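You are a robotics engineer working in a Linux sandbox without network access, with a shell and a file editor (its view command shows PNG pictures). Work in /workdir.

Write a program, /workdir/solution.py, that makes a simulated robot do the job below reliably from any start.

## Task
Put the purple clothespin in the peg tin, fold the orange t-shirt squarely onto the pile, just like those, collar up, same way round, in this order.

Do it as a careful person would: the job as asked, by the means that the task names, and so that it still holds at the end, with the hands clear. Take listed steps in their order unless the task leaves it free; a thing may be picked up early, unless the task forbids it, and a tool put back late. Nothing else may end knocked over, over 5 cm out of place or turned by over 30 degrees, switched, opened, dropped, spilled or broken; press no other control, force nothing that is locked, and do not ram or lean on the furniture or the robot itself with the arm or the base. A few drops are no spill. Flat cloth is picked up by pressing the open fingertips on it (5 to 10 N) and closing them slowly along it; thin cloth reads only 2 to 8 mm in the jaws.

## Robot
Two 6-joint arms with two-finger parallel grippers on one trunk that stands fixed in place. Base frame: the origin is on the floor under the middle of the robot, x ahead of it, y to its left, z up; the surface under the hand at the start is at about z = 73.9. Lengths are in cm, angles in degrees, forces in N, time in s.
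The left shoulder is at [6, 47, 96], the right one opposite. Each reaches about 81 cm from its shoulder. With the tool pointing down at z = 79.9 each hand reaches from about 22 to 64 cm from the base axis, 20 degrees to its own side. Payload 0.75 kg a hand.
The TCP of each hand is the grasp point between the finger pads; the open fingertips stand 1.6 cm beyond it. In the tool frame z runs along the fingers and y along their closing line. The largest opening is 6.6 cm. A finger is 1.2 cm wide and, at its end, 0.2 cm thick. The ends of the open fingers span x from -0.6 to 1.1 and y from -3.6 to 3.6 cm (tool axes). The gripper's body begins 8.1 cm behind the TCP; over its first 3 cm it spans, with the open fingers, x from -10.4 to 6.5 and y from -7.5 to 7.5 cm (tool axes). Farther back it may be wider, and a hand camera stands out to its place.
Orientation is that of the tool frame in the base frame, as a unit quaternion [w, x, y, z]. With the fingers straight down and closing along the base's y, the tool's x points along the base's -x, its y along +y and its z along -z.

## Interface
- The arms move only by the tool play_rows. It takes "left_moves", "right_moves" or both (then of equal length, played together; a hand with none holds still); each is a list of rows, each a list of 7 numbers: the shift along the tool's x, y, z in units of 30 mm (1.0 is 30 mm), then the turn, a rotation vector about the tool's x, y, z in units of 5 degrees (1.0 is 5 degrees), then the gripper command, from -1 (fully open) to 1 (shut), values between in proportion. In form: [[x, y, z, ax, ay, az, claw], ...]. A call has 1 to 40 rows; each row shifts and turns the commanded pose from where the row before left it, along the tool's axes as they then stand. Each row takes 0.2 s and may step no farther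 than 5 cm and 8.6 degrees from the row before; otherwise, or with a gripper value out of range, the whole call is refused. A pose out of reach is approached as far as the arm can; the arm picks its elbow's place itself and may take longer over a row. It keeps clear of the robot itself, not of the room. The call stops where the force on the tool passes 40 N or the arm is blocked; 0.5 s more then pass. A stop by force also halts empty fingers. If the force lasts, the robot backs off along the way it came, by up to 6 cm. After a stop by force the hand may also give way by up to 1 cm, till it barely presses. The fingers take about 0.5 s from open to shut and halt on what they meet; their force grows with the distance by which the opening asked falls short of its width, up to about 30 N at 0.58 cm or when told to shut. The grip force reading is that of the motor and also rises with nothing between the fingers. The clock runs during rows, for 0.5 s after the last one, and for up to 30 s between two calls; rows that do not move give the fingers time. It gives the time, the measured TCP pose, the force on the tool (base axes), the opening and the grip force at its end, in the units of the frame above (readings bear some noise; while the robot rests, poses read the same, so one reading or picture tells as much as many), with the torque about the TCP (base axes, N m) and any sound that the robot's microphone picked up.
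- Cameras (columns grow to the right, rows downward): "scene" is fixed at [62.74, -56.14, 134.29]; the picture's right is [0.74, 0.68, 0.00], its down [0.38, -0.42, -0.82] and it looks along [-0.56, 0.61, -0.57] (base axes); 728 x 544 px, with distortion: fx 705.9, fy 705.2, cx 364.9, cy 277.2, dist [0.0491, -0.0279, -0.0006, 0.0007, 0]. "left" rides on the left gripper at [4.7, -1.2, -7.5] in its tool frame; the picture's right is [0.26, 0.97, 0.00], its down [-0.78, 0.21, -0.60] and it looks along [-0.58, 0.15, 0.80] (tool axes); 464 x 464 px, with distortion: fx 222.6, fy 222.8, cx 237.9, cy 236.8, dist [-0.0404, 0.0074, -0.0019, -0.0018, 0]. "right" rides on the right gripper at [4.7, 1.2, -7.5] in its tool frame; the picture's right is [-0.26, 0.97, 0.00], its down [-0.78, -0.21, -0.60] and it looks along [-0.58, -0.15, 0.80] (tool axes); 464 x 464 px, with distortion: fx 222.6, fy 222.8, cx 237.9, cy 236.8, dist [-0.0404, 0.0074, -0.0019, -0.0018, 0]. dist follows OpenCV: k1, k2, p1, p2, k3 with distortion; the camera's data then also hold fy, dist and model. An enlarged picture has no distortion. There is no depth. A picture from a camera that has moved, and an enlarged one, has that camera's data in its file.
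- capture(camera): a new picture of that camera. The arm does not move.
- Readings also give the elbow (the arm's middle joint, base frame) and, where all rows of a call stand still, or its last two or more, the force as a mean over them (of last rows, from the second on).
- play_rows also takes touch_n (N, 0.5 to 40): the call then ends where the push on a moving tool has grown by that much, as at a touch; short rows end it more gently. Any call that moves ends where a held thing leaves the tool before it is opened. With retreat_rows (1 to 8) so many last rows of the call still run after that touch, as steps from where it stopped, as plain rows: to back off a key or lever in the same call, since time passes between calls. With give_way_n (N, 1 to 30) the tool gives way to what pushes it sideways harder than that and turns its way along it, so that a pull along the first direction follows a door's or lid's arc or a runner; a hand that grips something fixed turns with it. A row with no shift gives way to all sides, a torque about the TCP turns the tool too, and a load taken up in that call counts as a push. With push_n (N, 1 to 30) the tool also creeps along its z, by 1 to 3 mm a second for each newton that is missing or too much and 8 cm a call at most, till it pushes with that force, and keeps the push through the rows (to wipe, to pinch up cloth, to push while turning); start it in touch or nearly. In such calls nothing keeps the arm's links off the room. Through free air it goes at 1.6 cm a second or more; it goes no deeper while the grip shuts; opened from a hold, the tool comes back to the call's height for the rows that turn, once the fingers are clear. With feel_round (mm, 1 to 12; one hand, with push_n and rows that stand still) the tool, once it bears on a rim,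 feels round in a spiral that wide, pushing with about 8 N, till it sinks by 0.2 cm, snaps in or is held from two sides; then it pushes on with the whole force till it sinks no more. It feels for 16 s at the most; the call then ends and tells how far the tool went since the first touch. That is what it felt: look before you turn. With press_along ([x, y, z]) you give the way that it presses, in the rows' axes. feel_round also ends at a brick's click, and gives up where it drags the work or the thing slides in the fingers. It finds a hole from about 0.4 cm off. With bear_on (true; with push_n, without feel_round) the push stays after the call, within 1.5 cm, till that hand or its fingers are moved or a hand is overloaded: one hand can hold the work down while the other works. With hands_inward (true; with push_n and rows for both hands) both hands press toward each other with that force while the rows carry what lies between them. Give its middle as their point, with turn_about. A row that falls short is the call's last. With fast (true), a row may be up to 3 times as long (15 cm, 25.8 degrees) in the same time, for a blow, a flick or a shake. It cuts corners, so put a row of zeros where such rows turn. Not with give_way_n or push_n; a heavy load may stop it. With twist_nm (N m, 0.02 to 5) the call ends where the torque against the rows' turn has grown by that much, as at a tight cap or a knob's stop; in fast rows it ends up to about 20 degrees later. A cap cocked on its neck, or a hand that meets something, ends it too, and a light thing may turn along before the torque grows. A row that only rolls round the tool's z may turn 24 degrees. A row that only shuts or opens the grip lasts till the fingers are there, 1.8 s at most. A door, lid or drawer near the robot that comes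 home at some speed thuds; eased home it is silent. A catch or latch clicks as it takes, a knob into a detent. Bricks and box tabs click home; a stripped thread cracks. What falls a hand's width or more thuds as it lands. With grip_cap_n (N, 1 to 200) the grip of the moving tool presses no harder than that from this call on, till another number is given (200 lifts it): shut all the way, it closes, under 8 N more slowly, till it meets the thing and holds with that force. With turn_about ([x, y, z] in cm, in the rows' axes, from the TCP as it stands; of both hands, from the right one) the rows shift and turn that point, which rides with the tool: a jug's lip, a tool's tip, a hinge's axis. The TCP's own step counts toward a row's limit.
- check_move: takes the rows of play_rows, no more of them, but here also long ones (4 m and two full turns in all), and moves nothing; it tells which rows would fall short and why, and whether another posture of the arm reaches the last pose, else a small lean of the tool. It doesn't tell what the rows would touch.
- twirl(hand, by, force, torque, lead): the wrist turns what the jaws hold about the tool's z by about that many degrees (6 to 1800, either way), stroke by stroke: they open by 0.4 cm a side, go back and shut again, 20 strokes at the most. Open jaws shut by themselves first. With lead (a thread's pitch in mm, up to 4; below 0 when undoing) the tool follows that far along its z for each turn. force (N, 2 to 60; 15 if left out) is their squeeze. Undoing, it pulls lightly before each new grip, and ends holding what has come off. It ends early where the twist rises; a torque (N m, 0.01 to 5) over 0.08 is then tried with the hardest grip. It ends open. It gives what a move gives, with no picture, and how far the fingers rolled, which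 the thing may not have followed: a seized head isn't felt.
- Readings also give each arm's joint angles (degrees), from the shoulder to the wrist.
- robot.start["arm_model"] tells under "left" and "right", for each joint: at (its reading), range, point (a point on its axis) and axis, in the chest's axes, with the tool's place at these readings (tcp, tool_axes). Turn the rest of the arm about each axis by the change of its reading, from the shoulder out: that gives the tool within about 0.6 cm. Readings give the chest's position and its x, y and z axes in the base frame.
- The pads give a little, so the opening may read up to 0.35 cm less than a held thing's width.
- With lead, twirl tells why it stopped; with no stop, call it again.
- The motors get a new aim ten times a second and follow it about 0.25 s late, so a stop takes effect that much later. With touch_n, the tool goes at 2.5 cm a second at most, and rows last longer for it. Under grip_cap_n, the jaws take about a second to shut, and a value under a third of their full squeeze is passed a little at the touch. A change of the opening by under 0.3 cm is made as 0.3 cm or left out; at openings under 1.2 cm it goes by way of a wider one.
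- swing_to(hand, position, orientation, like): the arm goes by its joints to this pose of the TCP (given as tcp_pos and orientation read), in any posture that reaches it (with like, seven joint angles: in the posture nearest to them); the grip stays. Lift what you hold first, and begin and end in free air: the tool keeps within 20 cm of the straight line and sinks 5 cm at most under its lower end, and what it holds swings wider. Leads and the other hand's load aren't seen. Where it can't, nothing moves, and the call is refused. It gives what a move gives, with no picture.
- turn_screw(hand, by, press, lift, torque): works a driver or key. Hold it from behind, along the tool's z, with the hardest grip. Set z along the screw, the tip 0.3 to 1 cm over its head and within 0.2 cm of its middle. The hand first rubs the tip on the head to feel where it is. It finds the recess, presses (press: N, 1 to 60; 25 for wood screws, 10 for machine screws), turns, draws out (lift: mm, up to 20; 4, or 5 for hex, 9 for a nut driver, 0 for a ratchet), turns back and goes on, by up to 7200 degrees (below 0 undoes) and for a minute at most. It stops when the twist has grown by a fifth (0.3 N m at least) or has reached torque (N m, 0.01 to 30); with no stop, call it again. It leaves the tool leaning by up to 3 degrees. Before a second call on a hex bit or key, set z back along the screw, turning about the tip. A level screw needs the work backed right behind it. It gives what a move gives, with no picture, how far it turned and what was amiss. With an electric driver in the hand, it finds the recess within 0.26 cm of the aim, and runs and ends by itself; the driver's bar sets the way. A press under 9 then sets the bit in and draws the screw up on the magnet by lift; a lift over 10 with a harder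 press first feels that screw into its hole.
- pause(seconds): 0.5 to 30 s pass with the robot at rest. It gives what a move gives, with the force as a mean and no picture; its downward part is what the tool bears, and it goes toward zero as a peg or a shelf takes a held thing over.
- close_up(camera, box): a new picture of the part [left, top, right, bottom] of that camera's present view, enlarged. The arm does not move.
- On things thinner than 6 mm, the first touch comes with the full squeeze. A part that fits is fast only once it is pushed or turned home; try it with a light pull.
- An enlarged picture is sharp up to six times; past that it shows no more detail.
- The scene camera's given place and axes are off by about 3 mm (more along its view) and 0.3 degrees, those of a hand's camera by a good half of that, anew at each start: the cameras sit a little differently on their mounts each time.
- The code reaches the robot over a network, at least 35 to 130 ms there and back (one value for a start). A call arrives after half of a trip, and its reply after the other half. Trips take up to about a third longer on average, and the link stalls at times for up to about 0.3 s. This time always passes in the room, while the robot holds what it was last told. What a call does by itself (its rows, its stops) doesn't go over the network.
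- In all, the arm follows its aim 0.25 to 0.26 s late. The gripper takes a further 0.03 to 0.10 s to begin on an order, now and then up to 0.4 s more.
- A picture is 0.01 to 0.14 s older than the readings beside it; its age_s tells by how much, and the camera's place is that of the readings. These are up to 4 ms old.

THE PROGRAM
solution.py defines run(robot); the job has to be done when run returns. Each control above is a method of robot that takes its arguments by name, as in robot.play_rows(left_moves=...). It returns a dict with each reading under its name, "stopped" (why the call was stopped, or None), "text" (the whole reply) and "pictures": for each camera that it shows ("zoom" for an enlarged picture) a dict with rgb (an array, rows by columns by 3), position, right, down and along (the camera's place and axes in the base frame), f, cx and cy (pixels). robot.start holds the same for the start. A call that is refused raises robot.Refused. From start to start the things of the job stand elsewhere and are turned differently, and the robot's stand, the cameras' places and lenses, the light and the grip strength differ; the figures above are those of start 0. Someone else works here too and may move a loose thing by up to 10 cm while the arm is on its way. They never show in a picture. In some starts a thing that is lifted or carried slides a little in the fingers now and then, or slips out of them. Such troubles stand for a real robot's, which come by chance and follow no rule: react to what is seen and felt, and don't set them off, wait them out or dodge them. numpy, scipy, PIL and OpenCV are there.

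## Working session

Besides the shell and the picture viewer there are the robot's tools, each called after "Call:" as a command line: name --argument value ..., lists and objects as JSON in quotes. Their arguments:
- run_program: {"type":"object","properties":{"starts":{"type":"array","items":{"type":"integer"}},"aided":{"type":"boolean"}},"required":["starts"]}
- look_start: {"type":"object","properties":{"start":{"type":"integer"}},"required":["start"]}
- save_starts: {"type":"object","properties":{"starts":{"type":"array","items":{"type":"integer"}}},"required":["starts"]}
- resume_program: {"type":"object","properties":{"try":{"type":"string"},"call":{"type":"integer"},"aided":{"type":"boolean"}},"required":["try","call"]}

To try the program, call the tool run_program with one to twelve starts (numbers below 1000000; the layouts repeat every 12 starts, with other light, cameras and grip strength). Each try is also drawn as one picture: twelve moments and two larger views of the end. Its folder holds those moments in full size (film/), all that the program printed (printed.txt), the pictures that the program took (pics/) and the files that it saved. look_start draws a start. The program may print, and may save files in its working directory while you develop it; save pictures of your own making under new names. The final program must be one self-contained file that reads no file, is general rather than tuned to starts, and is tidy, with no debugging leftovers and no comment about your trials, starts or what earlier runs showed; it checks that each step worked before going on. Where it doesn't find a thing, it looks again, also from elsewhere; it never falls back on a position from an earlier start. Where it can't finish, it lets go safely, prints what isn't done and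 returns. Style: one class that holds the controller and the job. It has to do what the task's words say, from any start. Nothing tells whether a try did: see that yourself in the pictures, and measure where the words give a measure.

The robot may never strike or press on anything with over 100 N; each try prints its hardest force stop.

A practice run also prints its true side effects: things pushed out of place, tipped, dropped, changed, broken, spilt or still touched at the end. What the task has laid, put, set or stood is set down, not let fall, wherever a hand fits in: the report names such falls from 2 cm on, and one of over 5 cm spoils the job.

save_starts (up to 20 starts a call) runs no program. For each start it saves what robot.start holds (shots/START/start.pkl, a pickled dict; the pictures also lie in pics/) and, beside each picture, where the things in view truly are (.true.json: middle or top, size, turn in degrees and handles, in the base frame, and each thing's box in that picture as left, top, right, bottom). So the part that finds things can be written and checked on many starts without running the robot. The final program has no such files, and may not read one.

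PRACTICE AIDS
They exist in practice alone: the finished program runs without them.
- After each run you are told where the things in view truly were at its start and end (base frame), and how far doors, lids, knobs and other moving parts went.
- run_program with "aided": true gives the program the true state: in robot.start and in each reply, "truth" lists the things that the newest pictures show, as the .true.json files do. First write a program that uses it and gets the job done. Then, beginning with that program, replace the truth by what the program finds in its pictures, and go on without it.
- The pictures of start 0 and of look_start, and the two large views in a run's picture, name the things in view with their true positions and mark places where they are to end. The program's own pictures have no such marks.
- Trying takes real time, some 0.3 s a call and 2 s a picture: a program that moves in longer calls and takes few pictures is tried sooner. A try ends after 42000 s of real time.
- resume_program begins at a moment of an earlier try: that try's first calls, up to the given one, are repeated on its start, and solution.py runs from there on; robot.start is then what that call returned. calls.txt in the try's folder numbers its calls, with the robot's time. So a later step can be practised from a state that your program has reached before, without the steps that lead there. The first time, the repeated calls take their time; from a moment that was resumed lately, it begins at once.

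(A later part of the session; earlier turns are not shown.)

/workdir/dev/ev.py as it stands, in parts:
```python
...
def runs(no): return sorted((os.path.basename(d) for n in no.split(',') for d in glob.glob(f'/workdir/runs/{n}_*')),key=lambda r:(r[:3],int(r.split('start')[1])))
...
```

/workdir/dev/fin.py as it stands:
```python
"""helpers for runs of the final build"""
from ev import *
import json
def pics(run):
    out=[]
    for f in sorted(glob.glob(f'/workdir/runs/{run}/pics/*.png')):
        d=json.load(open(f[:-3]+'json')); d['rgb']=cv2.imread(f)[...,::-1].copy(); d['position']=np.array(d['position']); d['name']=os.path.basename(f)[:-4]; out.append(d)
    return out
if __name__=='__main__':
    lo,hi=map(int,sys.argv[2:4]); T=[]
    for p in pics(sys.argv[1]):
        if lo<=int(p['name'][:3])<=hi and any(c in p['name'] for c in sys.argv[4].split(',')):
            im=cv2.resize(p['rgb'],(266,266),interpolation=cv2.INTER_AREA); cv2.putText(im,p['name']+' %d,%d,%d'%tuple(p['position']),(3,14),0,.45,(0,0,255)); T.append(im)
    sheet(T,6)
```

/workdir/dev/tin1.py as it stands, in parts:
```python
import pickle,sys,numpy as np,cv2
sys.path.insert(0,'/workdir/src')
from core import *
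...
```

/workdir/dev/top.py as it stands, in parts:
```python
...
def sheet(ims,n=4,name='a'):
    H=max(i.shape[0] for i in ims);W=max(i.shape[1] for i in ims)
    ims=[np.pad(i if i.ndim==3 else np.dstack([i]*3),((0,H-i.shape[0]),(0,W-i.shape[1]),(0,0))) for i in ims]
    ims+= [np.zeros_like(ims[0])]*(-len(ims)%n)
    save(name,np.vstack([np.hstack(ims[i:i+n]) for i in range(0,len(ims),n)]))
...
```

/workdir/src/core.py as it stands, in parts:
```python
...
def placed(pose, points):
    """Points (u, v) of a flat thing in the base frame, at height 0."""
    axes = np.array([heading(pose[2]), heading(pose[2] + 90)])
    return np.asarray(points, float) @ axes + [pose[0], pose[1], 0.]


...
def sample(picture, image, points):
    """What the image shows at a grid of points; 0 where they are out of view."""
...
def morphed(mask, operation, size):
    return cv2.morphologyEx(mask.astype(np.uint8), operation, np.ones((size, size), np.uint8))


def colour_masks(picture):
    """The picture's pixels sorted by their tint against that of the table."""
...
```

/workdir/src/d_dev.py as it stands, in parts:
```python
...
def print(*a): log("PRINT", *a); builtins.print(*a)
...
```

Call:
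run_program --starts '[399816,610873,867254,172383,914728,404165,32622,352891,653972,451593,298390,624539]'

```text
start 399816: the program ran to its end; ended at 269 s after 214 calls; force stops 0; side effects: none; picture: runs/072_start399816/film.png
truly, at the start (base frame, cm): purple clothespin middle [25.2, 35.2, 74.6], turned -132.0 degrees; peg tin top [24.5, -24.8, 74.5], turned -178.0 degrees; orange t-shirt middle [44.4, 4.1, 74.3], its own corners (two of the hem, then the upper outer ends) [[22.8, -14.5, 74.3], [19.8, 18.6, 74.3], [53.5, 30.3, 74.4], [58.1, -19.9, 74.4]], the middle of its top edge [64.6, 6.0, 74.3], 100% lying open; peg tin middle [24.5, -24.8, 76.1], turned -88.0 degrees; clothespin jaw middle [24.6, 35.6, 74.6], turned to -0.0 degrees (shut 0.0, open 14.0); folded child t-shirt middle [48.1, -40.1, 77.2], turned -72.0 degrees; folded child t-shirt middle [47.9, -39.2, 75.1], turned -75.0 degrees
truly, at the end (base frame, cm): purple clothespin middle [24.5, -25.4, 75.0], turned 175.0 degrees; peg tin top [24.5, -24.8, 74.5], turned -178.0 degrees; orange t-shirt middle [47.3, -40.2, 79.5], its own corners (two of the hem, then the upper outer ends) [[53.3, -36.9, 79.1], [54.6, -39.6, 79.1], [50.4, -33.2, 79.2], [55.0, -44.0, 79.9]], the middle of its top edge [58.5, -36.7, 78.4], 28% lying open; folded child t-shirt middle [48.1, -40.1, 77.2], turned -72.0 degrees; folded child t-shirt middle [47.9, -39.2, 75.1], turned -75.0 degrees; peg tin middle [24.5, -24.8, 76.1], turned -88.0 degrees; clothespin jaw middle [24.5, -24.6, 75.0], turned to -0.0 degrees (shut 0.0, open 14.0); rag carton middle [66.4, -64.2, 80.1], turned -80.0 degrees
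truly, parts that move: clothespin jaw turns from 0 (shut) to 14 (open) degrees: -0 at the start, -0 to -0 on the way, -0 at the end

start 610873: the program ran to its end; ended at 292 s after 218 calls; force stops 0; side effects: none; picture: runs/072_start610873/film.png
truly, at the start (base frame, cm): purple clothespin middle [29.1, 24.8, 74.6], turned 60.0 degrees; peg tin top [26.7, -49.7, 74.5], turned -179.0 degrees; orange t-shirt middle [46.8, -11.1, 74.3], its own corners (two of the hem, then the upper outer ends) [[22.4, -25.9, 74.3], [24.9, 7.3, 74.3], [60.1, 13.3, 74.4], [56.4, -37.1, 74.4]], the middle of its top edge [67.0, -12.6, 74.3], 100% lying open; peg tin middle [26.7, -49.7, 76.1], turned -89.0 degrees; folded child t-shirt middle [50.0, -51.2, 77.2], turned -111.0 degrees; folded child t-shirt middle [49.9, -50.8, 75.1], turned -113.0 degrees; clothespin jaw middle [29.9, 24.5, 74.6], turned to -0.0 degrees (shut 0.0, open 14.0)
truly, at the end (base frame, cm): purple clothespin middle [26.8, -49.4, 75.0], turned -179.0 degrees; peg tin top [26.7, -49.7, 74.5], turned -179.0 degrees; orange t-shirt middle [49.6, -50.8, 79.5], its own corners (two of the hem, then the upper outer ends) [[56.1, -51.3, 79.1], [54.4, -54.9, 79.1], [56.1, -48.8, 79.3], [55.4, -57.1, 80.2]], the middle of its top edge [59.7, -55.6, 78.5], 28% lying open; folded child t-shirt middle [50.0, -51.2, 77.2], turned -111.0 degrees; folded child t-shirt middle [49.9, -50.8, 75.1], turned -113.0 degrees; peg tin middle [26.7, -49.7, 76.1], turned -89.0 degrees; clothespin jaw middle [26.7, -48.6, 75.0], turned to -0.0 degrees (shut 0.0, open 14.0); mending carton middle [69.3, 44.4, 80.1], turned -99.0 degrees; rag carton middle [59.8, -83.2, 80.1], turned -89.0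 degrees
truly, parts that move: clothespin jaw turns from 0 (shut) to 14 (open) degrees: -0 at the start, -0 to -0 on the way, -0 at the end

start 867254: the program ran to its end; ended at 278 s after 203 calls; force stops 0; side effects: none; picture: runs/072_start867254/film.png
truly, at the start (base frame, cm): purple clothespin middle [38.0, 25.7, 74.5], turned -161.0 degrees; peg tin top [33.8, -42.2, 74.4], turned 170.0 degrees; orange t-shirt middle [47.2, -10.3, 74.2], its own corners (two of the hem, then the upper outer ends) [[22.8, -25.1, 74.2], [25.5, 8.1, 74.2], [60.6, 13.9, 74.3], [56.6, -36.4, 74.3]], the middle of its top edge [67.4, -12.0, 74.2], 100% lying open; peg tin middle [33.8, -42.2, 76.0], turned -100.0 degrees; clothespin jaw middle [37.7, 26.4, 74.5], turned to -0.0 degrees (shut 0.0, open 14.0); folded child t-shirt middle [55.9, -51.4, 77.1], turned -122.0 degrees; folded child t-shirt middle [55.8, -50.5, 75.0], turned -125.0 degrees
truly, at the end (base frame, cm): purple clothespin middle [33.2, -42.4, 74.9], turned -179.0 degrees; peg tin top [33.8, -42.2, 74.4], turned 170.0 degrees; orange t-shirt middle [54.7, -51.7, 79.4], its own corners (two of the hem, then the upper outer ends) [[60.7, -54.6, 78.9], [59.0, -56.6, 79.1], [62.2, -51.6, 79.2], [57.7, -59.2, 80.3]], the middle of its top edge [64.0, -57.0, 78.3], 27% lying open; folded child t-shirt middle [55.9, -51.4, 77.1], turned -122.0 degrees; folded child t-shirt middle [55.8, -50.5, 75.0], turned -125.0 degrees; peg tin middle [33.8, -42.2, 76.0], turned -100.0 degrees; clothespin jaw middle [33.1, -41.6, 74.9], turned to -0.0 degrees (shut 0.0, open 14.0); rag carton middle [60.1, -81.5, 80.0], turned -90.0 degrees; mending carton middle [71.9, 45.9, 80.0],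 turned -100.0 degrees
truly, parts that move: clothespin jaw turns from 0 (shut) to 14 (open) degrees: -0 at the start, -0 to -0 on the way, -0 at the end

start 172383: the program ran to its end; ended at 286 s after 212 calls; force stops 0; side effects: none; picture: runs/072_start172383/film.png
truly, at the start (base frame, cm): purple clothespin middle [31.1, 38.0, 74.6], turned 16.0 degrees; peg tin top [30.7, -22.7, 74.6], turned 176.0 degrees; orange t-shirt middle [48.1, 8.2, 74.4], its own corners (two of the hem, then the upper outer ends) [[25.9, -9.7, 74.3], [24.0, 23.5, 74.4], [58.1, 34.1, 74.5], [61.0, -16.3, 74.5]], the middle of its top edge [68.3, 9.4, 74.3], 100% lying open; peg tin middle [30.7, -22.7, 76.2], turned -94.0 degrees; clothespin jaw middle [31.4, 37.2, 74.6], turned to -0.0 degrees (shut 0.0, open 14.0); folded child t-shirt middle [56.1, -36.2, 77.3], turned -74.0 degrees; folded child t-shirt middle [56.0, -35.3, 75.2], turned -76.0 degrees
truly, at the end (base frame, cm): purple clothespin middle [30.7, -22.4, 75.0], turned 0.0 degrees; peg tin top [30.7, -22.7, 74.6], turned 176.0 degrees; orange t-shirt middle [54.7, -36.3, 79.5], its own corners (two of the hem, then the upper outer ends) [[59.8, -32.8, 79.2], [60.9, -35.2, 79.1], [59.4, -31.0, 79.4], [61.7, -39.3, 79.9]], the middle of its top edge [66.1, -33.5, 78.5], 29% lying open; folded child t-shirt middle [56.1, -36.2, 77.3], turned -74.0 degrees; folded child t-shirt middle [56.0, -35.3, 75.2], turned -76.0 degrees; clothespin jaw middle [30.8, -23.2, 75.0], turned to -0.0 degrees (shut 0.0, open 14.0); peg tin middle [30.7, -22.7, 76.2], turned -94.0 degrees; rag carton middle [70.5, -61.6, 80.2], turned -82.0 degrees
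truly, parts that move: clothespin jaw turns from 0 (shut) to 14 (open) degrees: -0 at the start, -0 to 0.2 on the way, -0 at the end

start 914728: the program ran to its end; ended at 289 s after 212 calls; force stops 0; side effects: none; picture: runs/072_start914728/film.png
truly, at the start (base frame, cm): purple clothespin middle [37.2, 35.0, 74.4], turned -107.0 degrees; peg tin top [27.3, -31.2, 74.3], turned -174.0 degrees; orange t-shirt middle [44.5, -4.1, 74.1], its own corners (two of the hem, then the upper outer ends) [[21.8, -21.5, 74.1], [20.7, 11.7, 74.1], [55.1, 21.4, 74.2], [56.7, -29.0, 74.2]], the middle of its top edge [64.7, -3.5, 74.1], 100% lying open; peg tin middle [27.3, -31.2, 75.9], turned -84.0 degrees; clothespin jaw middle [36.4, 35.2, 74.4], turned to -0.0 degrees (shut 0.0, open 14.0); folded child t-shirt middle [49.1, -44.4, 77.0], turned -74.0 degrees; folded child t-shirt middle [49.0, -43.4, 74.9], turned -77.0 degrees
truly, at the end (base frame, cm): purple clothespin middle [27.0, -31.6, 74.8], turned -4.0 degrees; peg tin top [27.3, -31.2, 74.3], turned -174.0 degrees; orange t-shirt middle [48.1, -44.8, 79.1], its own corners (two of the hem, then the upper outer ends) [[53.3, -41.6, 78.8], [55.3, -45.1, 78.9], [51.8, -39.5, 79.0], [54.9, -46.5, 79.6]], the middle of its top edge [59.5, -41.8, 78.2], 30% lying open; folded child t-shirt middle [49.1, -44.4, 77.0], turned -74.0 degrees; folded child t-shirt middle [49.0, -43.4, 74.9], turned -77.0 degrees; clothespin jaw middle [27.1, -32.4, 74.8], turned to -0.0 degrees (shut 0.0, open 14.0); peg tin middle [27.3, -31.2, 75.9], turned -84.0 degrees; mending carton middle [62.5, 55.8, 79.9], turned -93.0 degrees; rag carton middle [66.7, -72.2, 79.9], turned -83.0 degrees
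truly, parts that move: clothespin jaw turns from 0 (shut) to 14 (open) degrees: -0 at the start, -0 to -0 on the way, -0 at the end

start 404165: the program ran to its end; ended at 254 s after 203 calls; force stops 0; side effects: none; picture: runs/072_start404165/film.png
truly, at the start (base frame, cm): purple clothespin middle [26.3, 36.7, 74.8], turned -52.0 degrees; peg tin top [33.4, -22.3, 74.7], turned -174.0 degrees; orange t-shirt middle [49.7, 8.4, 74.5], its own corners (two of the hem, then the upper outer ends) [[28.3, -10.5, 74.5], [25.0, 22.7, 74.5], [58.6, 34.6, 74.6], [63.6, -15.6, 74.6]], the middle of its top edge [69.8, 10.4, 74.5], 100% lying open; clothespin jaw middle [25.8, 36.1, 74.8], turned to -0.0 degrees (shut 0.0, open 14.0); peg tin middle [33.4, -22.3, 76.3], turned -84.0 degrees
truly, at the end (base frame, cm): purple clothespin middle [33.4, -22.0, 75.2], turned 0.0 degrees; peg tin top [33.4, -22.3, 74.7], turned -174.0 degrees; orange t-shirt middle [55.7, -28.4, 79.7], its own corners (two of the hem, then the upper outer ends) [[63.1, -23.5, 79.4], [62.4, -28.3, 79.5], [55.1, -28.7, 79.1], [60.9, -33.2, 80.3]], the middle of its top edge [67.2, -28.4, 79.0], 28% lying open; folded child t-shirt middle [56.6, -28.0, 77.4], turned -86.0 degrees; folded child t-shirt middle [56.4, -27.9, 75.3], turned -89.0 degrees; peg tin middle [33.4, -22.3, 76.3], turned -84.0 degrees; clothespin jaw middle [33.5, -22.8, 75.2], turned to -0.0 degrees (shut 0.0, open 14.0); rag carton middle [76.1, -58.6, 80.3], turned -79.0 degrees
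truly, parts that move: clothespin jaw turns from 0 (shut) to 14 (open) degrees: -0 at the start, -0 to -0 on the way, -0 at the end

start 32622: the program ran to its end; ended at 274 s after 211 calls; force stops 0; side effects: none; picture: runs/072_start32622/film.png
truly, at the start (base frame, cm): purple clothespin middle [44.2, 34.0, 73.9], turned -143.0 degrees; peg tin top [24.6, -33.2, 73.9], turned 168.0 degrees; orange t-shirt middle [45.9, 3.0, 73.7], its own corners (two of the hem, then the upper outer ends) [[23.6, -14.9, 73.6], [21.8, 18.4, 73.7], [56.0, 28.8, 73.8], [58.7, -21.6, 73.8]], the middle of its top edge [66.1, 4.1, 73.6], 100% lying open; peg tin middle [24.6, -33.2, 75.5], turned -102.0 degrees; clothespin jaw middle [43.6, 34.6, 73.9], turned to -0.0 degrees (shut 0.0, open 14.0); folded child t-shirt middle [53.0, -40.2, 76.6], turned -66.0 degrees; folded child t-shirt middle [52.7, -40.0, 74.5], turned -68.0 degrees
truly, at the end (base frame, cm): purple clothespin middle [23.9, -33.3, 74.3], turned -177.0 degrees; peg tin top [24.7, -33.2, 73.9], turned 168.0 degrees; orange t-shirt middle [52.3, -40.6, 78.9], its own corners (two of the hem, then the upper outer ends) [[58.4, -36.1, 78.3], [58.9, -39.4, 78.5], [54.7, -33.4, 78.9], [59.4, -43.3, 79.1]], the middle of its top edge [63.0, -35.8, 77.8], 28% lying open; folded child t-shirt middle [53.0, -40.2, 76.6], turned -66.0 degrees; folded child t-shirt middle [52.7, -40.0, 74.5], turned -68.0 degrees; rag carton middle [62.4, -66.3, 79.5], turned -84.0 degrees; peg tin middle [24.7, -33.2, 75.5], turned -102.0 degrees; clothespin jaw middle [23.8, -32.5, 74.3], turned to -0.0 degrees (shut 0.0, open 14.0); mending carton middle [61.0, 61.7, 79.5], turned -94.0 degrees
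truly, parts that move: clothespin jaw turns from 0 (shut) to 14 (open) degrees: -0 at the start, -0 to -0 on the way, -0 at the end

start 352891: the program ran to its end; ended at 262 s after 203 calls; force stops 0; side effects: none; picture: runs/072_start352891/film.png
truly, at the start (base frame, cm): purple clothespin middle [34.4, 32.3, 74.1], turned 114.0 degrees; peg tin top [26.0, -37.4, 74.0], turned 167.0 degrees; orange t-shirt middle [43.0, 0.4, 73.8], its own corners (two of the hem, then the upper outer ends) [[19.7, -16.0, 73.8], [20.1, 17.3, 73.8], [54.8, 25.5, 73.9], [54.2, -25.0, 73.9]], the middle of its top edge [63.3, 0.2, 73.8], 100% lying open; clothespin jaw middle [35.1, 32.8, 74.1], turned to -0.0 degrees (shut 0.0, open 14.0); peg tin middle [26.0, -37.4, 75.6], turned -103.0 degrees; folded child t-shirt middle [48.7, -42.5, 76.7], turned -93.0 degrees; folded child t-shirt middle [48.5, -42.4, 74.6], turned -95.0 degrees
truly, at the end (base frame, cm): purple clothespin middle [26.0, -37.1, 74.5], turned -177.0 degrees; orange t-shirt middle [48.2, -42.9, 79.0], its own corners (two of the hem, then the upper outer ends) [[55.5, -41.6, 78.6], [54.7, -44.8, 78.6], [54.8, -38.4, 79.0], [53.3, -48.9, 79.9]], the middle of its top edge [58.9, -44.1, 78.1], 27% lying open; folded child t-shirt middle [48.7, -42.5, 76.7], turned -93.0 degrees; folded child t-shirt middle [48.5, -42.4, 74.6], turned -95.0 degrees; peg tin middle [26.0, -37.4, 75.6], turned -103.0 degrees; clothespin jaw middle [25.9, -36.3, 74.5], turned to -0.0 degrees (shut 0.0, open 14.0); rag carton middle [63.3, -71.3, 79.6], turned -85.0 degrees; mending carton middle [63.0, 56.7, 79.6], turned -95.0 degrees
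truly, parts that move: clothespin jaw turns from 0 (shut) to 14 (open) degrees: -0 at the start, -0 to -0 on the way, -0 at the end

start 653972: the program ran to its end; ended at 277 s after 216 calls; force stops 0; side effects: none; picture: runs/072_start653972/film.png
truly, at the start (base frame, cm): purple clothespin middle [28.4, 46.8, 73.9], turned -62.0 degrees; peg tin top [30.3, -25.0, 73.9], turned 168.0 degrees; orange t-shirt middle [50.4, 11.2, 73.7], its own corners (two of the hem, then the upper outer ends) [[29.0, -7.8, 73.6], [25.6, 25.3, 73.7], [59.2, 37.4, 73.7], [64.3, -12.8, 73.7]], the middle of its top edge [70.5, 13.2, 73.6], 100% lying open; clothespin jaw middle [27.7, 46.4, 73.9], turned to -0.0 degrees (shut 0.0, open 14.0); peg tin middle [30.3, -25.0, 75.4], turned -102.0 degrees; mending carton middle [64.1, 65.7, 79.4], turned -94.0 degrees
truly, at the end (base frame, cm): purple clothespin middle [30.2, -24.0, 74.3], turned 2.0 degrees; orange t-shirt middle [54.0, -36.4, 78.8], its own corners (two of the hem, then the upper outer ends) [[61.0, -34.9, 78.6], [60.2, -37.7, 78.5], [55.6, -36.8, 78.3], [58.9, -42.3, 79.7]], the middle of its top edge [65.9, -38.4, 78.1], 29% lying open; folded child t-shirt middle [55.0, -36.7, 76.6], turned -98.0 degrees; folded child t-shirt middle [54.9, -36.9, 74.4], turned -100.0 degrees; peg tin middle [30.3, -25.0, 75.4], turned -102.0 degrees; clothespin jaw middle [30.4, -24.8, 74.3], turned to -0.0 degrees (shut 0.0, open 14.0); rag carton middle [66.6, -62.3, 79.4], turned -84.0 degrees
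truly, parts that move: clothespin jaw turns from 0 (shut) to 14 (open) degrees: -0 at the start, -0 to -0 on the way, -0 at the end

start 451593: the program ran to its end; ended at 277 s after 217 calls; force stops 0; side effects: none; picture: runs/072_start451593/film.png
truly, at the start (base frame, cm): purple clothespin middle [38.7, 24.7, 74.9], turned -160.0 degrees; peg tin top [31.1, -35.0, 74.9], turned -177.0 degrees; orange t-shirt middle [43.0, -3.7, 74.7], its own corners (two of the hem, then the upper outer ends) [[21.6, -22.5, 74.6], [18.4, 10.6, 74.6], [52.0, 22.5, 74.7], [56.9, -27.7, 74.7]], the middle of its top edge [63.2, -1.7, 74.6], 100% lying open; peg tin middle [31.1, -35.0, 76.4], turned -87.0 degrees; clothespin jaw middle [38.3, 25.4, 74.9], turned to -0.0 degrees (shut 0.0, open 14.0); folded child t-shirt middle [54.0, -44.1, 77.5], turned -100.0 degrees; folded child t-shirt middle [53.8, -43.8, 75.4], turned -103.0 degrees
truly, at the end (base frame, cm): purple clothespin middle [31.5, -35.5, 75.3], turned 176.0 degrees; peg tin top [31.1, -35.0, 74.9], turned -177.0 degrees; orange t-shirt middle [52.8, -43.0, 79.7], its own corners (two of the hem, then the upper outer ends) [[60.1, -41.9, 80.1], [59.6, -46.3, 79.4], [56.8, -39.9, 79.5], [57.8, -45.9, 79.9]], the middle of its top edge [64.2, -45.2, 78.7], 30% lying open; folded child t-shirt middle [54.0, -44.1, 77.5], turned -100.0 degrees; folded child t-shirt middle [53.8, -43.8, 75.4], turned -103.0 degrees; peg tin middle [31.1, -35.0, 76.4], turned -87.0 degrees; clothespin jaw middle [31.4, -34.7, 75.3], turned to -0.0 degrees (shut 0.0, open 14.0); mending carton middle [55.5, 57.1, 80.4], turned -89.0 degrees; rag carton middle [69.4, -70.1, 80.4], turned -79.0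 degrees
truly, parts that move: clothespin jaw turns from 0 (shut) to 14 (open) degrees: -0 at the start, -0 to -0 on the way, -0 at the end

start 298390: the program ran to its end; ended at 277 s after 205 calls; force stops 0; side effects: none; picture: runs/072_start298390/film.png
truly, at the start (base frame, cm): purple clothespin middle [29.5, 20.2, 74.5], turned 17.0 degrees; peg tin top [32.9, -38.8, 74.4], turned -163.0 degrees; orange t-shirt middle [49.9, 0.9, 74.2], its own corners (two of the hem, then the upper outer ends) [[26.9, -15.9, 74.2], [26.6, 17.4, 74.2], [61.2, 26.2, 74.3], [61.6, -24.3, 74.3]], the middle of its top edge [70.2, 1.0, 74.2], 100% lying open; peg tin middle [32.9, -38.8, 76.0], turned -73.0 degrees; clothespin jaw middle [29.8, 19.5, 74.5], turned to -0.0 degrees (shut 0.0, open 14.0); folded child t-shirt middle [57.8, -42.6, 77.1], turned -80.0 degrees; folded child t-shirt middle [57.8, -41.7, 75.0], turned -83.0 degrees
truly, at the end (base frame, cm): purple clothespin middle [33.2, -36.9, 74.9], turned 9.0 degrees; orange t-shirt middle [57.0, -43.3, 79.4], its own corners (two of the hem, then the upper outer ends) [[62.7, -40.7, 79.1], [62.8, -45.1, 79.0], [60.1, -38.5, 79.0], [63.8, -47.6, 80.2]], the middle of its top edge [68.2, -41.5, 78.4], 28% lying open; folded child t-shirt middle [57.8, -42.6, 77.1], turned -80.0 degrees; folded child t-shirt middle [57.8, -41.7, 75.0], turned -83.0 degrees; peg tin middle [32.9, -38.8, 76.0], turned -73.0 degrees; clothespin jaw middle [33.4, -37.7, 74.9], turned to -0.0 degrees (shut 0.0, open 14.0); rag carton middle [68.8, -70.0, 80.0], turned -84.0 degrees; mending carton middle [67.9, 58.0, 80.0], turned -95.0 degrees
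truly, parts that move: clothespin jaw turns from 0 (shut) to 14 (open) degrees: -0 at the start, -0 to 1.1 on the way, -0 at the end

start 624539: the program ran to its end; ended at 287 s after 216 calls; force stops 0; side effects: none; picture: runs/072_start624539/film.png
truly, at the start (base frame, cm): purple clothespin middle [52.8, 24.0, 74.6], turned 88.0 degrees; peg tin top [33.3, -41.8, 74.6], turned 179.0 degrees; orange t-shirt middle [50.6, -12.0, 74.4], its own corners (two of the hem, then the upper outer ends) [[26.6, -27.5, 74.3], [28.3, 5.8, 74.4], [63.4, 12.6, 74.4], [60.7, -37.8, 74.4]], the middle of its top edge [70.8, -13.1, 74.3], 100% lying open; peg tin middle [33.3, -41.8, 76.1], turned -91.0 degrees; clothespin jaw middle [53.6, 24.1, 74.6], turned to -0.0 degrees (shut 0.0, open 14.0); folded child t-shirt middle [54.3, -55.1, 77.3], turned -87.0 degrees; folded child t-shirt middle [54.3, -54.3, 75.1], turned -90.0 degrees
truly, at the end (base frame, cm): purple clothespin middle [32.6, -41.8, 75.0], turned -178.0 degrees; peg tin top [33.3, -41.8, 74.6], turned 179.0 degrees; orange t-shirt middle [53.0, -54.7, 79.6], its own corners (two of the hem, then the upper outer ends) [[59.1, -53.0, 79.2], [58.0, -54.6, 79.2], [58.5, -50.5, 79.2], [58.6, -60.7, 80.7]], the middle of its top edge [64.1, -53.2, 78.5], 26% lying open; folded child t-shirt middle [54.3, -55.1, 77.3], turned -87.0 degrees; folded child t-shirt middle [54.3, -54.3, 75.1], turned -90.0 degrees; peg tin middle [33.3, -41.8, 76.1], turned -91.0 degrees; clothespin jaw middle [32.5, -41.0, 75.0], turned to -0.0 degrees (shut 0.0, open 14.0); rag carton middle [64.2, -83.2, 80.1], turned -90.0 degrees; mending carton middle [74.6, 44.4, 80.1], turned -100.0 degrees
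truly, parts that move: clothespin jaw turns from 0 (shut) to 14 (open) degrees: -0 at the start, -0 to -0 on the way, -0 at the end
```

```bash
cd /workdir; cmp solution.py keep/final_072.py && echo same; cat runs/072_*/printed.txt | sort | uniq -c; cd dev; cat fe.py; python3 fe.py 072
```

```text
same
"""fe.py RUNNO: the last right-hand picture of final-build runs, aligned with the pile"""
from fin import *
PILES={0:(48.0,-40.1,-72),1:(50.0,-51.2,-111),2:(55.9,-51.3,-122),3:(56.1,-36.2,-74),4:(49.1,-44.4,-74),5:(56.6,-28.0,-86),6:(53.0,-40.2,-66),7:(48.7,-42.5,-93),8:(55.0,-36.7,-98),9:(54.0,-44.1,-100),10:(57.8,-42.6,-80),11:(54.3,-55.1,-87)}
T=[]
for r in runs(sys.argv[1]):
    f=sorted(glob.glob(f'/workdir/runs/{r}/pics/*right.png'))[-1]
    d=json.load(open(f[:-3]+'json')); d['rgb']=cv2.imread(f)[...,::-1].copy(); d['position']=np.array(d['position'])
    x,y,t=PILES[int(r.split('start')[1])%12]
    im=aligned(d,(x,y,t+90),79,400,19); cv2.putText(im,r,(3,14),0,.5,(0,0,255)); T.append(im)
sheet(T,4)
```

View /workdir/pics/a.png

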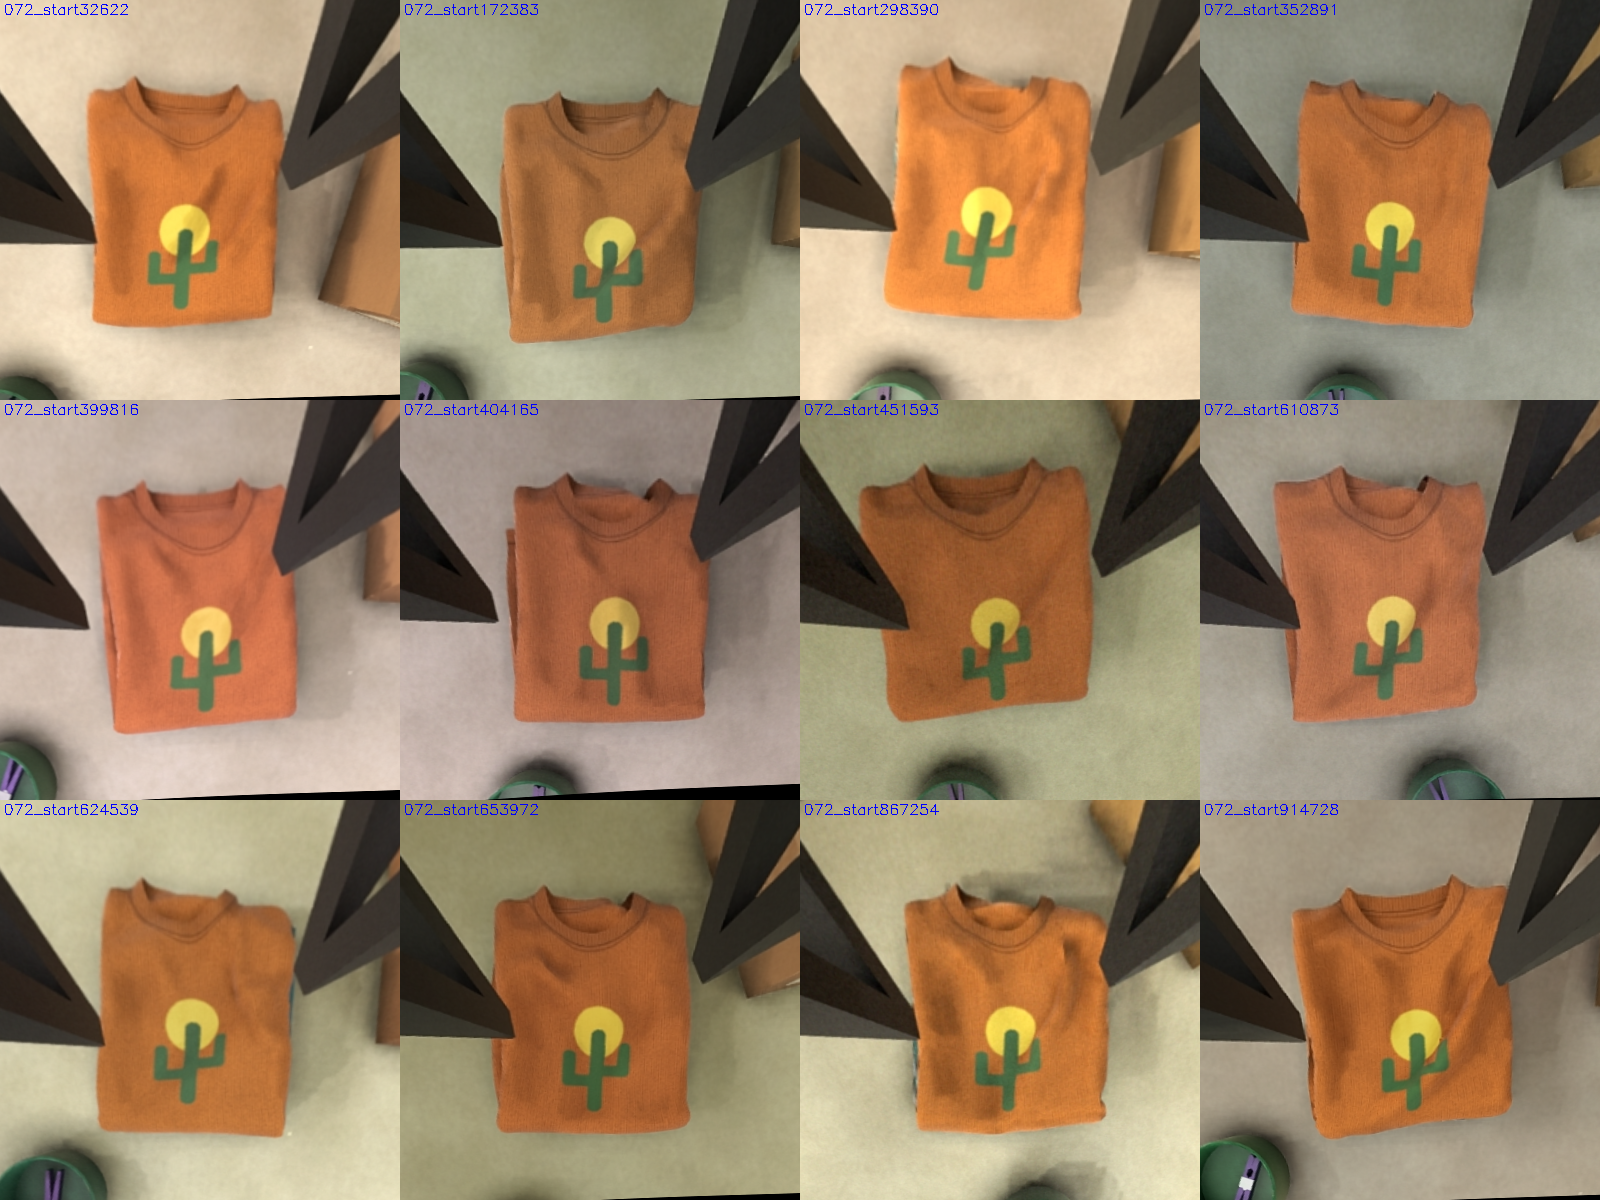

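```bash
cd /workdir/dev; cat > fm.py <<'EOF'
"""fm.py RUNNO: end shirt against the bare pile seen from the same place"""
from fin import *
sys.path.insert(0,'/workdir/src'); import core
PILES={0:(48.0,-40.1,-72),1:(50.0,-51.2,-111),2:(55.9,-51.3,-122),3:(56.1,-36.2,-74),4:(49.1,-44.4,-74),5:(56.6,-28.0,-86),6:(53.0,-40.2,-66),7:(48.7,-42.5,-93),8:(55.0,-36.7,-98),9:(54.0,-44.1,-100),10:(57.8,-42.6,-80),11:(54.3,-55.1,-87)}
Z=dict(a.split(':') for a in sys.argv[2:])
def load(f):
    d=json.load(open(f[:-3]+'json')); d['rgb']=cv2.imread(f)[...,::-1].copy(); d['position']=np.array(d['position']); d.update(core.colour_masks(d)); return d
def mask(d,thing,pose,z):
    u,v=np.mgrid[20:-20:-.1,20:-20:-.1]; P=core.placed(pose,np.dstack([u,v]))+z*core.UP
    m=(core.sample(d,d[thing]*255,P)>127).astype(np.uint8); m=core.morphed(core.morphed(m,cv2.MORPH_OPEN,3),cv2.MORPH_CLOSE,15)
    cs=cv2.findContours(m,0,1)[0]; c=max(cs,key=cv2.contourArea); return c,core.sample(d,d['rgb'],P)[...,::-1].copy()
T=[]
for r in runs(sys.argv[1]):
    n=r.split('start')[1]; x,y,t=PILES[int(n)%12]; pose=(x,y,t+90); z=float(Z[n])
    F=sorted(glob.glob(f'/workdir/runs/{r}/pics/*right.png')); e=load(F[-1]); best=None
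    for f in F[:-1]:
        j=json.load(open(f[:-3]+'json')); dist=np.linalg.norm(e['position']-j['position'])+20*np.linalg.norm(np.subtract(e['along'],j['along']))
        if dist<8:
            d=load(f)
            if d['pile'].sum()>5000 and (best is None or dist<best[0]): best=dist,d
    cp,_=mask(best[1],'pile',pose,z+.3); cs,im=mask(e,'shirt',pose,z+2.3)
    ext=lambda c:np.array([c[:,0,0].min(),c[:,0,0].max(),c[:,0,1].min(),c[:,0,1].max()])*.1
    a,b=ext(cp),ext(cs); k=np.mean([18.9/(a[1]-a[0]),22.9/(a[3]-a[2])])
    out=max(-cv2.pointPolygonTest(cv2.convexHull(cp),tuple(map(float,p[0])),True) for p in cs)*.1*k
    print(n.rjust(7),f'view diff {best[0]:.1f} pile {a[1]-a[0]:.1f}x{a[3]-a[2]:.1f} shirt {b[1]-b[0]:.1f}x{b[3]-b[2]:.1f}','beyond pile L/R/collar/fold',((b-a)*[-1,1,-1,1]*k).round(1),f'max {out:.1f}')
    cv2.drawContours(im,[cp],0,(255,0,0),1); cv2.putText(im,n,(3,14),0,.5,(0,0,255)); T.append(im)
sheet(T,4)
EOF
python3 fm.py 072 399816:77.2 610873:77.2 867254:77.1 172383:77.3 914728:77.0 404165:77.4 32622:76.6 352891:76.7 653972:76.6 451593:77.5 298390:77.1 624539:77.3
```

```text
  32622 view diff 1.3 pile 18.3x22.1 shirt 18.5x23.4 beyond pile L/R/collar/fold [-0.5  0.7  0.9  0.4] max 1.2
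 172383 view diff 1.8 pile 18.0x21.6 shirt 18.4x23.3 beyond pile L/R/collar/fold [ 0.6 -0.2  0.4  1.4] max 2.1
 298390 view diff 0.3 pile 18.6x22.5 shirt 19.1x24.1 beyond pile L/R/collar/fold [-0.1  0.6  1.   0.6] max 1.7
 352891 view diff 1.5 pile 18.1x22.0 shirt 18.9x23.1 beyond pile L/R/collar/fold [-0.3  1.1  0.8  0.3] max 1.6
 399816 view diff 1.1 pile 18.6x21.9 shirt 18.5x23.4 beyond pile L/R/collar/fold [ 0.1 -0.2  0.8  0.7] max 1.7
 404165 view diff 0.5 pile 18.1x21.8 shirt 18.5x22.7 beyond pile L/R/collar/fold [0.1 0.3 0.8 0.1] max 1.1
 451593 view diff 1.2 pile 18.5x22.0 shirt 21.4x24.0 beyond pile L/R/collar/fold [2.6 0.4 0.4 1.7] max 2.8
 610873 view diff 1.3 pile 18.3x21.9 shirt 19.6x23.5 beyond pile L/R/collar/fold [0.8 0.5 1.  0.6] max 1.8
 624539 view diff 1.4 pile 18.1x21.8 shirt 18.3x23.6 beyond pile L/R/collar/fold [ 0.7 -0.5  0.8  1. ] max 1.8
 653972 view diff 1.6 pile 18.3x21.8 shirt 18.8x23.3 beyond pile L/R/collar/fold [0.3 0.2 1.  0.5] max 1.3
 867254 view diff 1.5 pile 17.9x21.5 shirt 18.9x23.0 beyond pile L/R/collar/fold [-0.1  1.2  1.   0.6] max 1.4
 914728 view diff 1.7 pile 18.8x22.3 shirt 20.5x24.4 beyond pile L/R/collar/fold [0.9 0.8 1.  1.1] max 2.2
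```

View /workdir/pics/a.png

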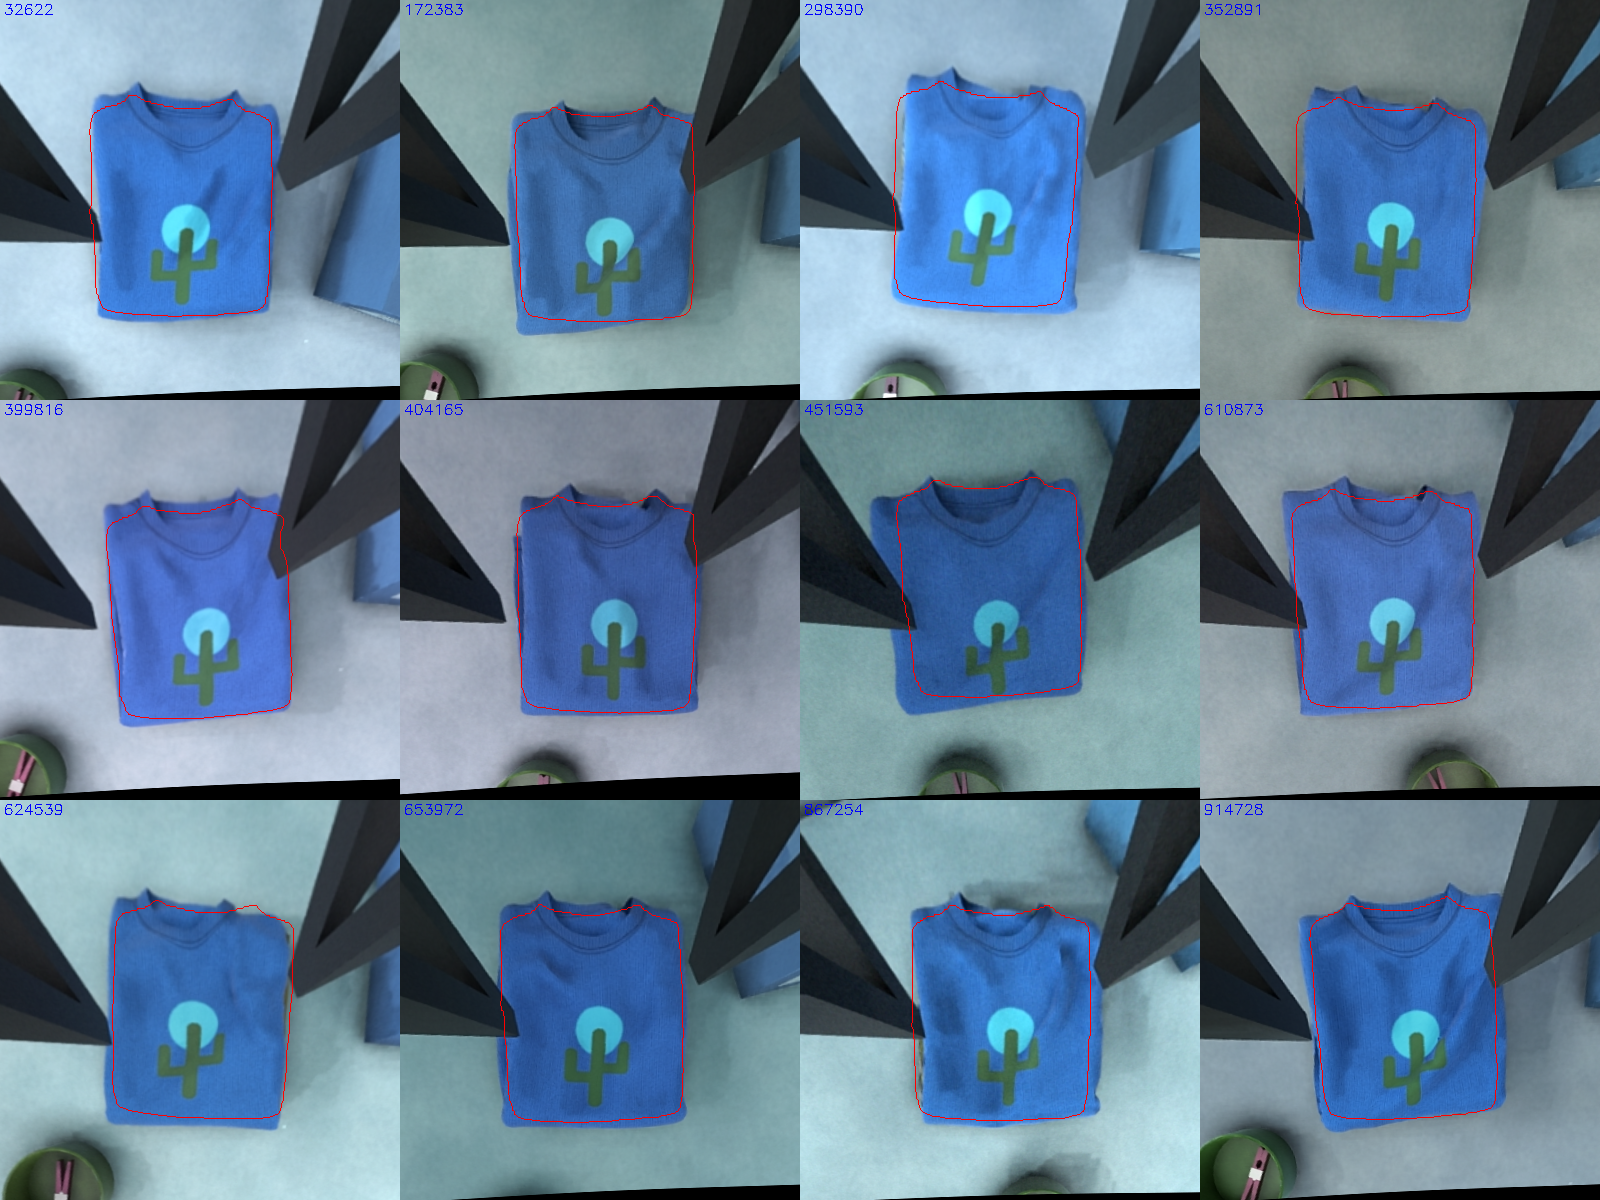

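```bash
cd /workdir/dev; cat fin.py | head -40; ls ../runs/072_start451593/pics/*.png | xargs -n1 basename | tr '\n' ' '; echo; grep -h "FIT shirt" ../runs/071_start190065/log.txt ../runs/071_start413773/log.txt ../runs/071_start93559/log.txt | cut -c1-100
```

```text
"""helpers for runs of the final build"""
from ev import *
import json
def pics(run):
    out=[]
    for f in sorted(glob.glob(f'/workdir/runs/{run}/pics/*.png')):
        d=json.load(open(f[:-3]+'json')); d['rgb']=cv2.imread(f)[...,::-1].copy(); d['position']=np.array(d['position']); d['name']=os.path.basename(f)[:-4]; out.append(d)
    return out
if __name__=='__main__':
    lo,hi=map(int,sys.argv[2:4]); T=[]
    for p in pics(sys.argv[1]):
        if lo<=int(p['name'][:3])<=hi and any(c in p['name'] for c in sys.argv[4].split(',')):
            im=cv2.resize(p['rgb'],(266,266),interpolation=cv2.INTER_AREA); cv2.putText(im,p['name']+' %d,%d,%d'%tuple(p['position']),(3,14),0,.45,(0,0,255)); T.append(im)
    sheet(T,6)
000_left.png 000_right.png 000_scene.png 001_scene.png 002_left.png 003_right.png 004_scene.png 005_left.png 006_right.png 009_left.png 012_left.png 036_right.png 038_right.png 059_right.png 061_right.png 073_right.png 074_scene.png 075_left.png 076_right.png 078_left.png 079_right.png 080_scene.png 082_right.png 084_right.png 087_left.png 088_right.png 089_scene.png 098_left.png 099_right.png 100_scene.png 102_right.png 103_left.png 110_right.png 111_left.png 124_left.png 125_right.png 126_scene.png 128_left.png 129_right.png 135_left.png 136_right.png 150_left.png 151_right.png 152_scene.png 154_left.png 155_right.png 161_left.png 162_right.png 168_left.png 169_right.png 176_left.png 177_right.png 178_scene.png 180_right.png 182_right.png 184_left.png 190_left.png 199_left.png 200_right.png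 201_scene.png 204_right.png 206_right.png 223_right.png 225_right.png 235_right.png 237_right.png 247_right.png 249_right.png 
FIT shirt [20. -5.6 5.7] cov 0.89 out 0.00 guess [19.8 -2.8 0. ]
FIT shirt [19.9 -5.8 6. ] cov 0.90 out 0.00 guess [20. -3.7 0. ]
FIT shirt [23. 9.7 7. ] cov 0.97 out 0.00 guess [22.3 9.9 6. ]
FIT shirt [23.1 9.7 6.6] cov 0.80 out 0.00 guess [19.9 -5.8 6. ]
FIT shirt [24.3 -9.3 1.2 -1. 6.9 9.6] cov 1.00 out 0.00 guess [25. -9. 0.]
FIT shirt [19.1 -0.4 3.3 -1. 8.4 9.2 1. 9.3 8.4] cov 1.00 out 0.00 guess [19.4 1.5 -0.7]
FIT shirt [ 37.7 3.9 183.9 20.9 18.3] cov 0.94 out 0.00 guess [ 36.5 3.6 183.3]
FIT shirt [43.4 11.4 16.8 20.2 18.5] cov 0.94 out 0.00 guess [44.1 11.5 15. ]
FIT shirt [43.5 12.6 12.5 19.3 18.8] cov 0.81 out 0.00 guess [43.4 11.4 16.8]
FIT shirt [ 43.5 -34.6 63. -35.4 60. -54.8 42.6 -51.4] cov 0.91 out 0.00 guess [ 44.4 -33.3 64.2]
FIT shirt [23.5 -9.1 -4.2] cov 0.99 out 0.00 guess [ 22.6 -10.7 0. ]
FIT shirt [23.5 -9.1 -4.2] cov 0.99 out 0.00 guess [ 23.5 -11.5 0. ]
FIT shirt [25.4 10.2 -5. ] cov 0.98 out 0.00 guess [25.2 9.9 -4.2]
FIT shirt [25.7 10.1 -5.3] cov 0.58 out 0.00 guess [23.5 -9.1 -4.2]
FIT shirt [23.7 -9.5 1.5 -1. 7.5 10. ] cov 1.00 out 0.00 guess [25. -9. 0.]
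FIT shirt [19.2 -1.9 5.2 -1. 7.8 9.6 1. 8.3 8.9] cov 1.00 out 0.00 guess [19.4 1.5 -0.7]
FIT shirt [ 39.4 0.4 182.2 21.7 19. ] cov 1.00 out 0.00 guess [ 38.8 0. 185.2]
FIT shirt [44.3 7.8 8.4 21.6 18.5] cov 1.00 out 0.00 guess [44. 9.2 15. ]
FIT shirt [43.8 7.9 6.5 20.1 18.4] cov 0.80 out 0.00 guess [44.3 7.8 8.4]
FIT shirt [ 42.8 -39.4 61.5 -45.1 53.9 -64. 37. -55.8] cov 0.94 out 0.00 guess [ 42.2 -38.8 61.1]
FIT shirt [19.9 0.8 -0.4] cov 0.79 out 0.00 guess [18.5 0.6 0. ]
FIT shirt [19.9 0.6 -0.3] cov 0.79 out 0.00 guess [20.2 0.9 0. ]
FIT shirt [24.9 9.2 0.6] cov 1.00 out 0.00 guess [24.1 9.9 -0.3]
FIT shirt [24.9 9.2 0.6] cov 1.00 out 0.00 guess [19.9 0.6 -0.3]
FIT shirt [23.7 -8.9 1.3 -1. 7. 8.8] cov 1.00 out 0.00 guess [25. -9. 0.]
FIT shirt [18.2 0.3 1.9 -1. 8. 8.8 1. 8.8 9. ] cov 1.00 out 0.00 guess [19.4 1.5 -0.7]
FIT shirt [ 38.4 1.5 181.4 21.8 18.8] cov 1.00 out 0.00 guess [ 38.3 1.7 181.9]
FIT shirt [42.3 9.8 10.6 20.9 18.3] cov 1.00 out 0.00 guess [42.1 9.6 15. ]
FIT shirt [43.3 9.7 12.8 19.9 18.9] cov 0.83 out 0.00 guess [42.3 9.8 10.6]
FIT shirt [ 39.4 -33.3 59.6 -34.7 56.6 -53.9 37.7 -50.6] cov 0.92 out 0.00 guess [ 37.8 -33.3 58. ]
FIT shirt [ 37.8 -33.3 58.2 -33.6 57.3 -53. 37.5 -50.9] cov 0.93 out 0.00 guess [ 37.8 -33.3 58. ]
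```

```bash
cd /workdir/dev; python3 fin.py 072_start451593 124 249 right,left
```

```text
(no output)
```

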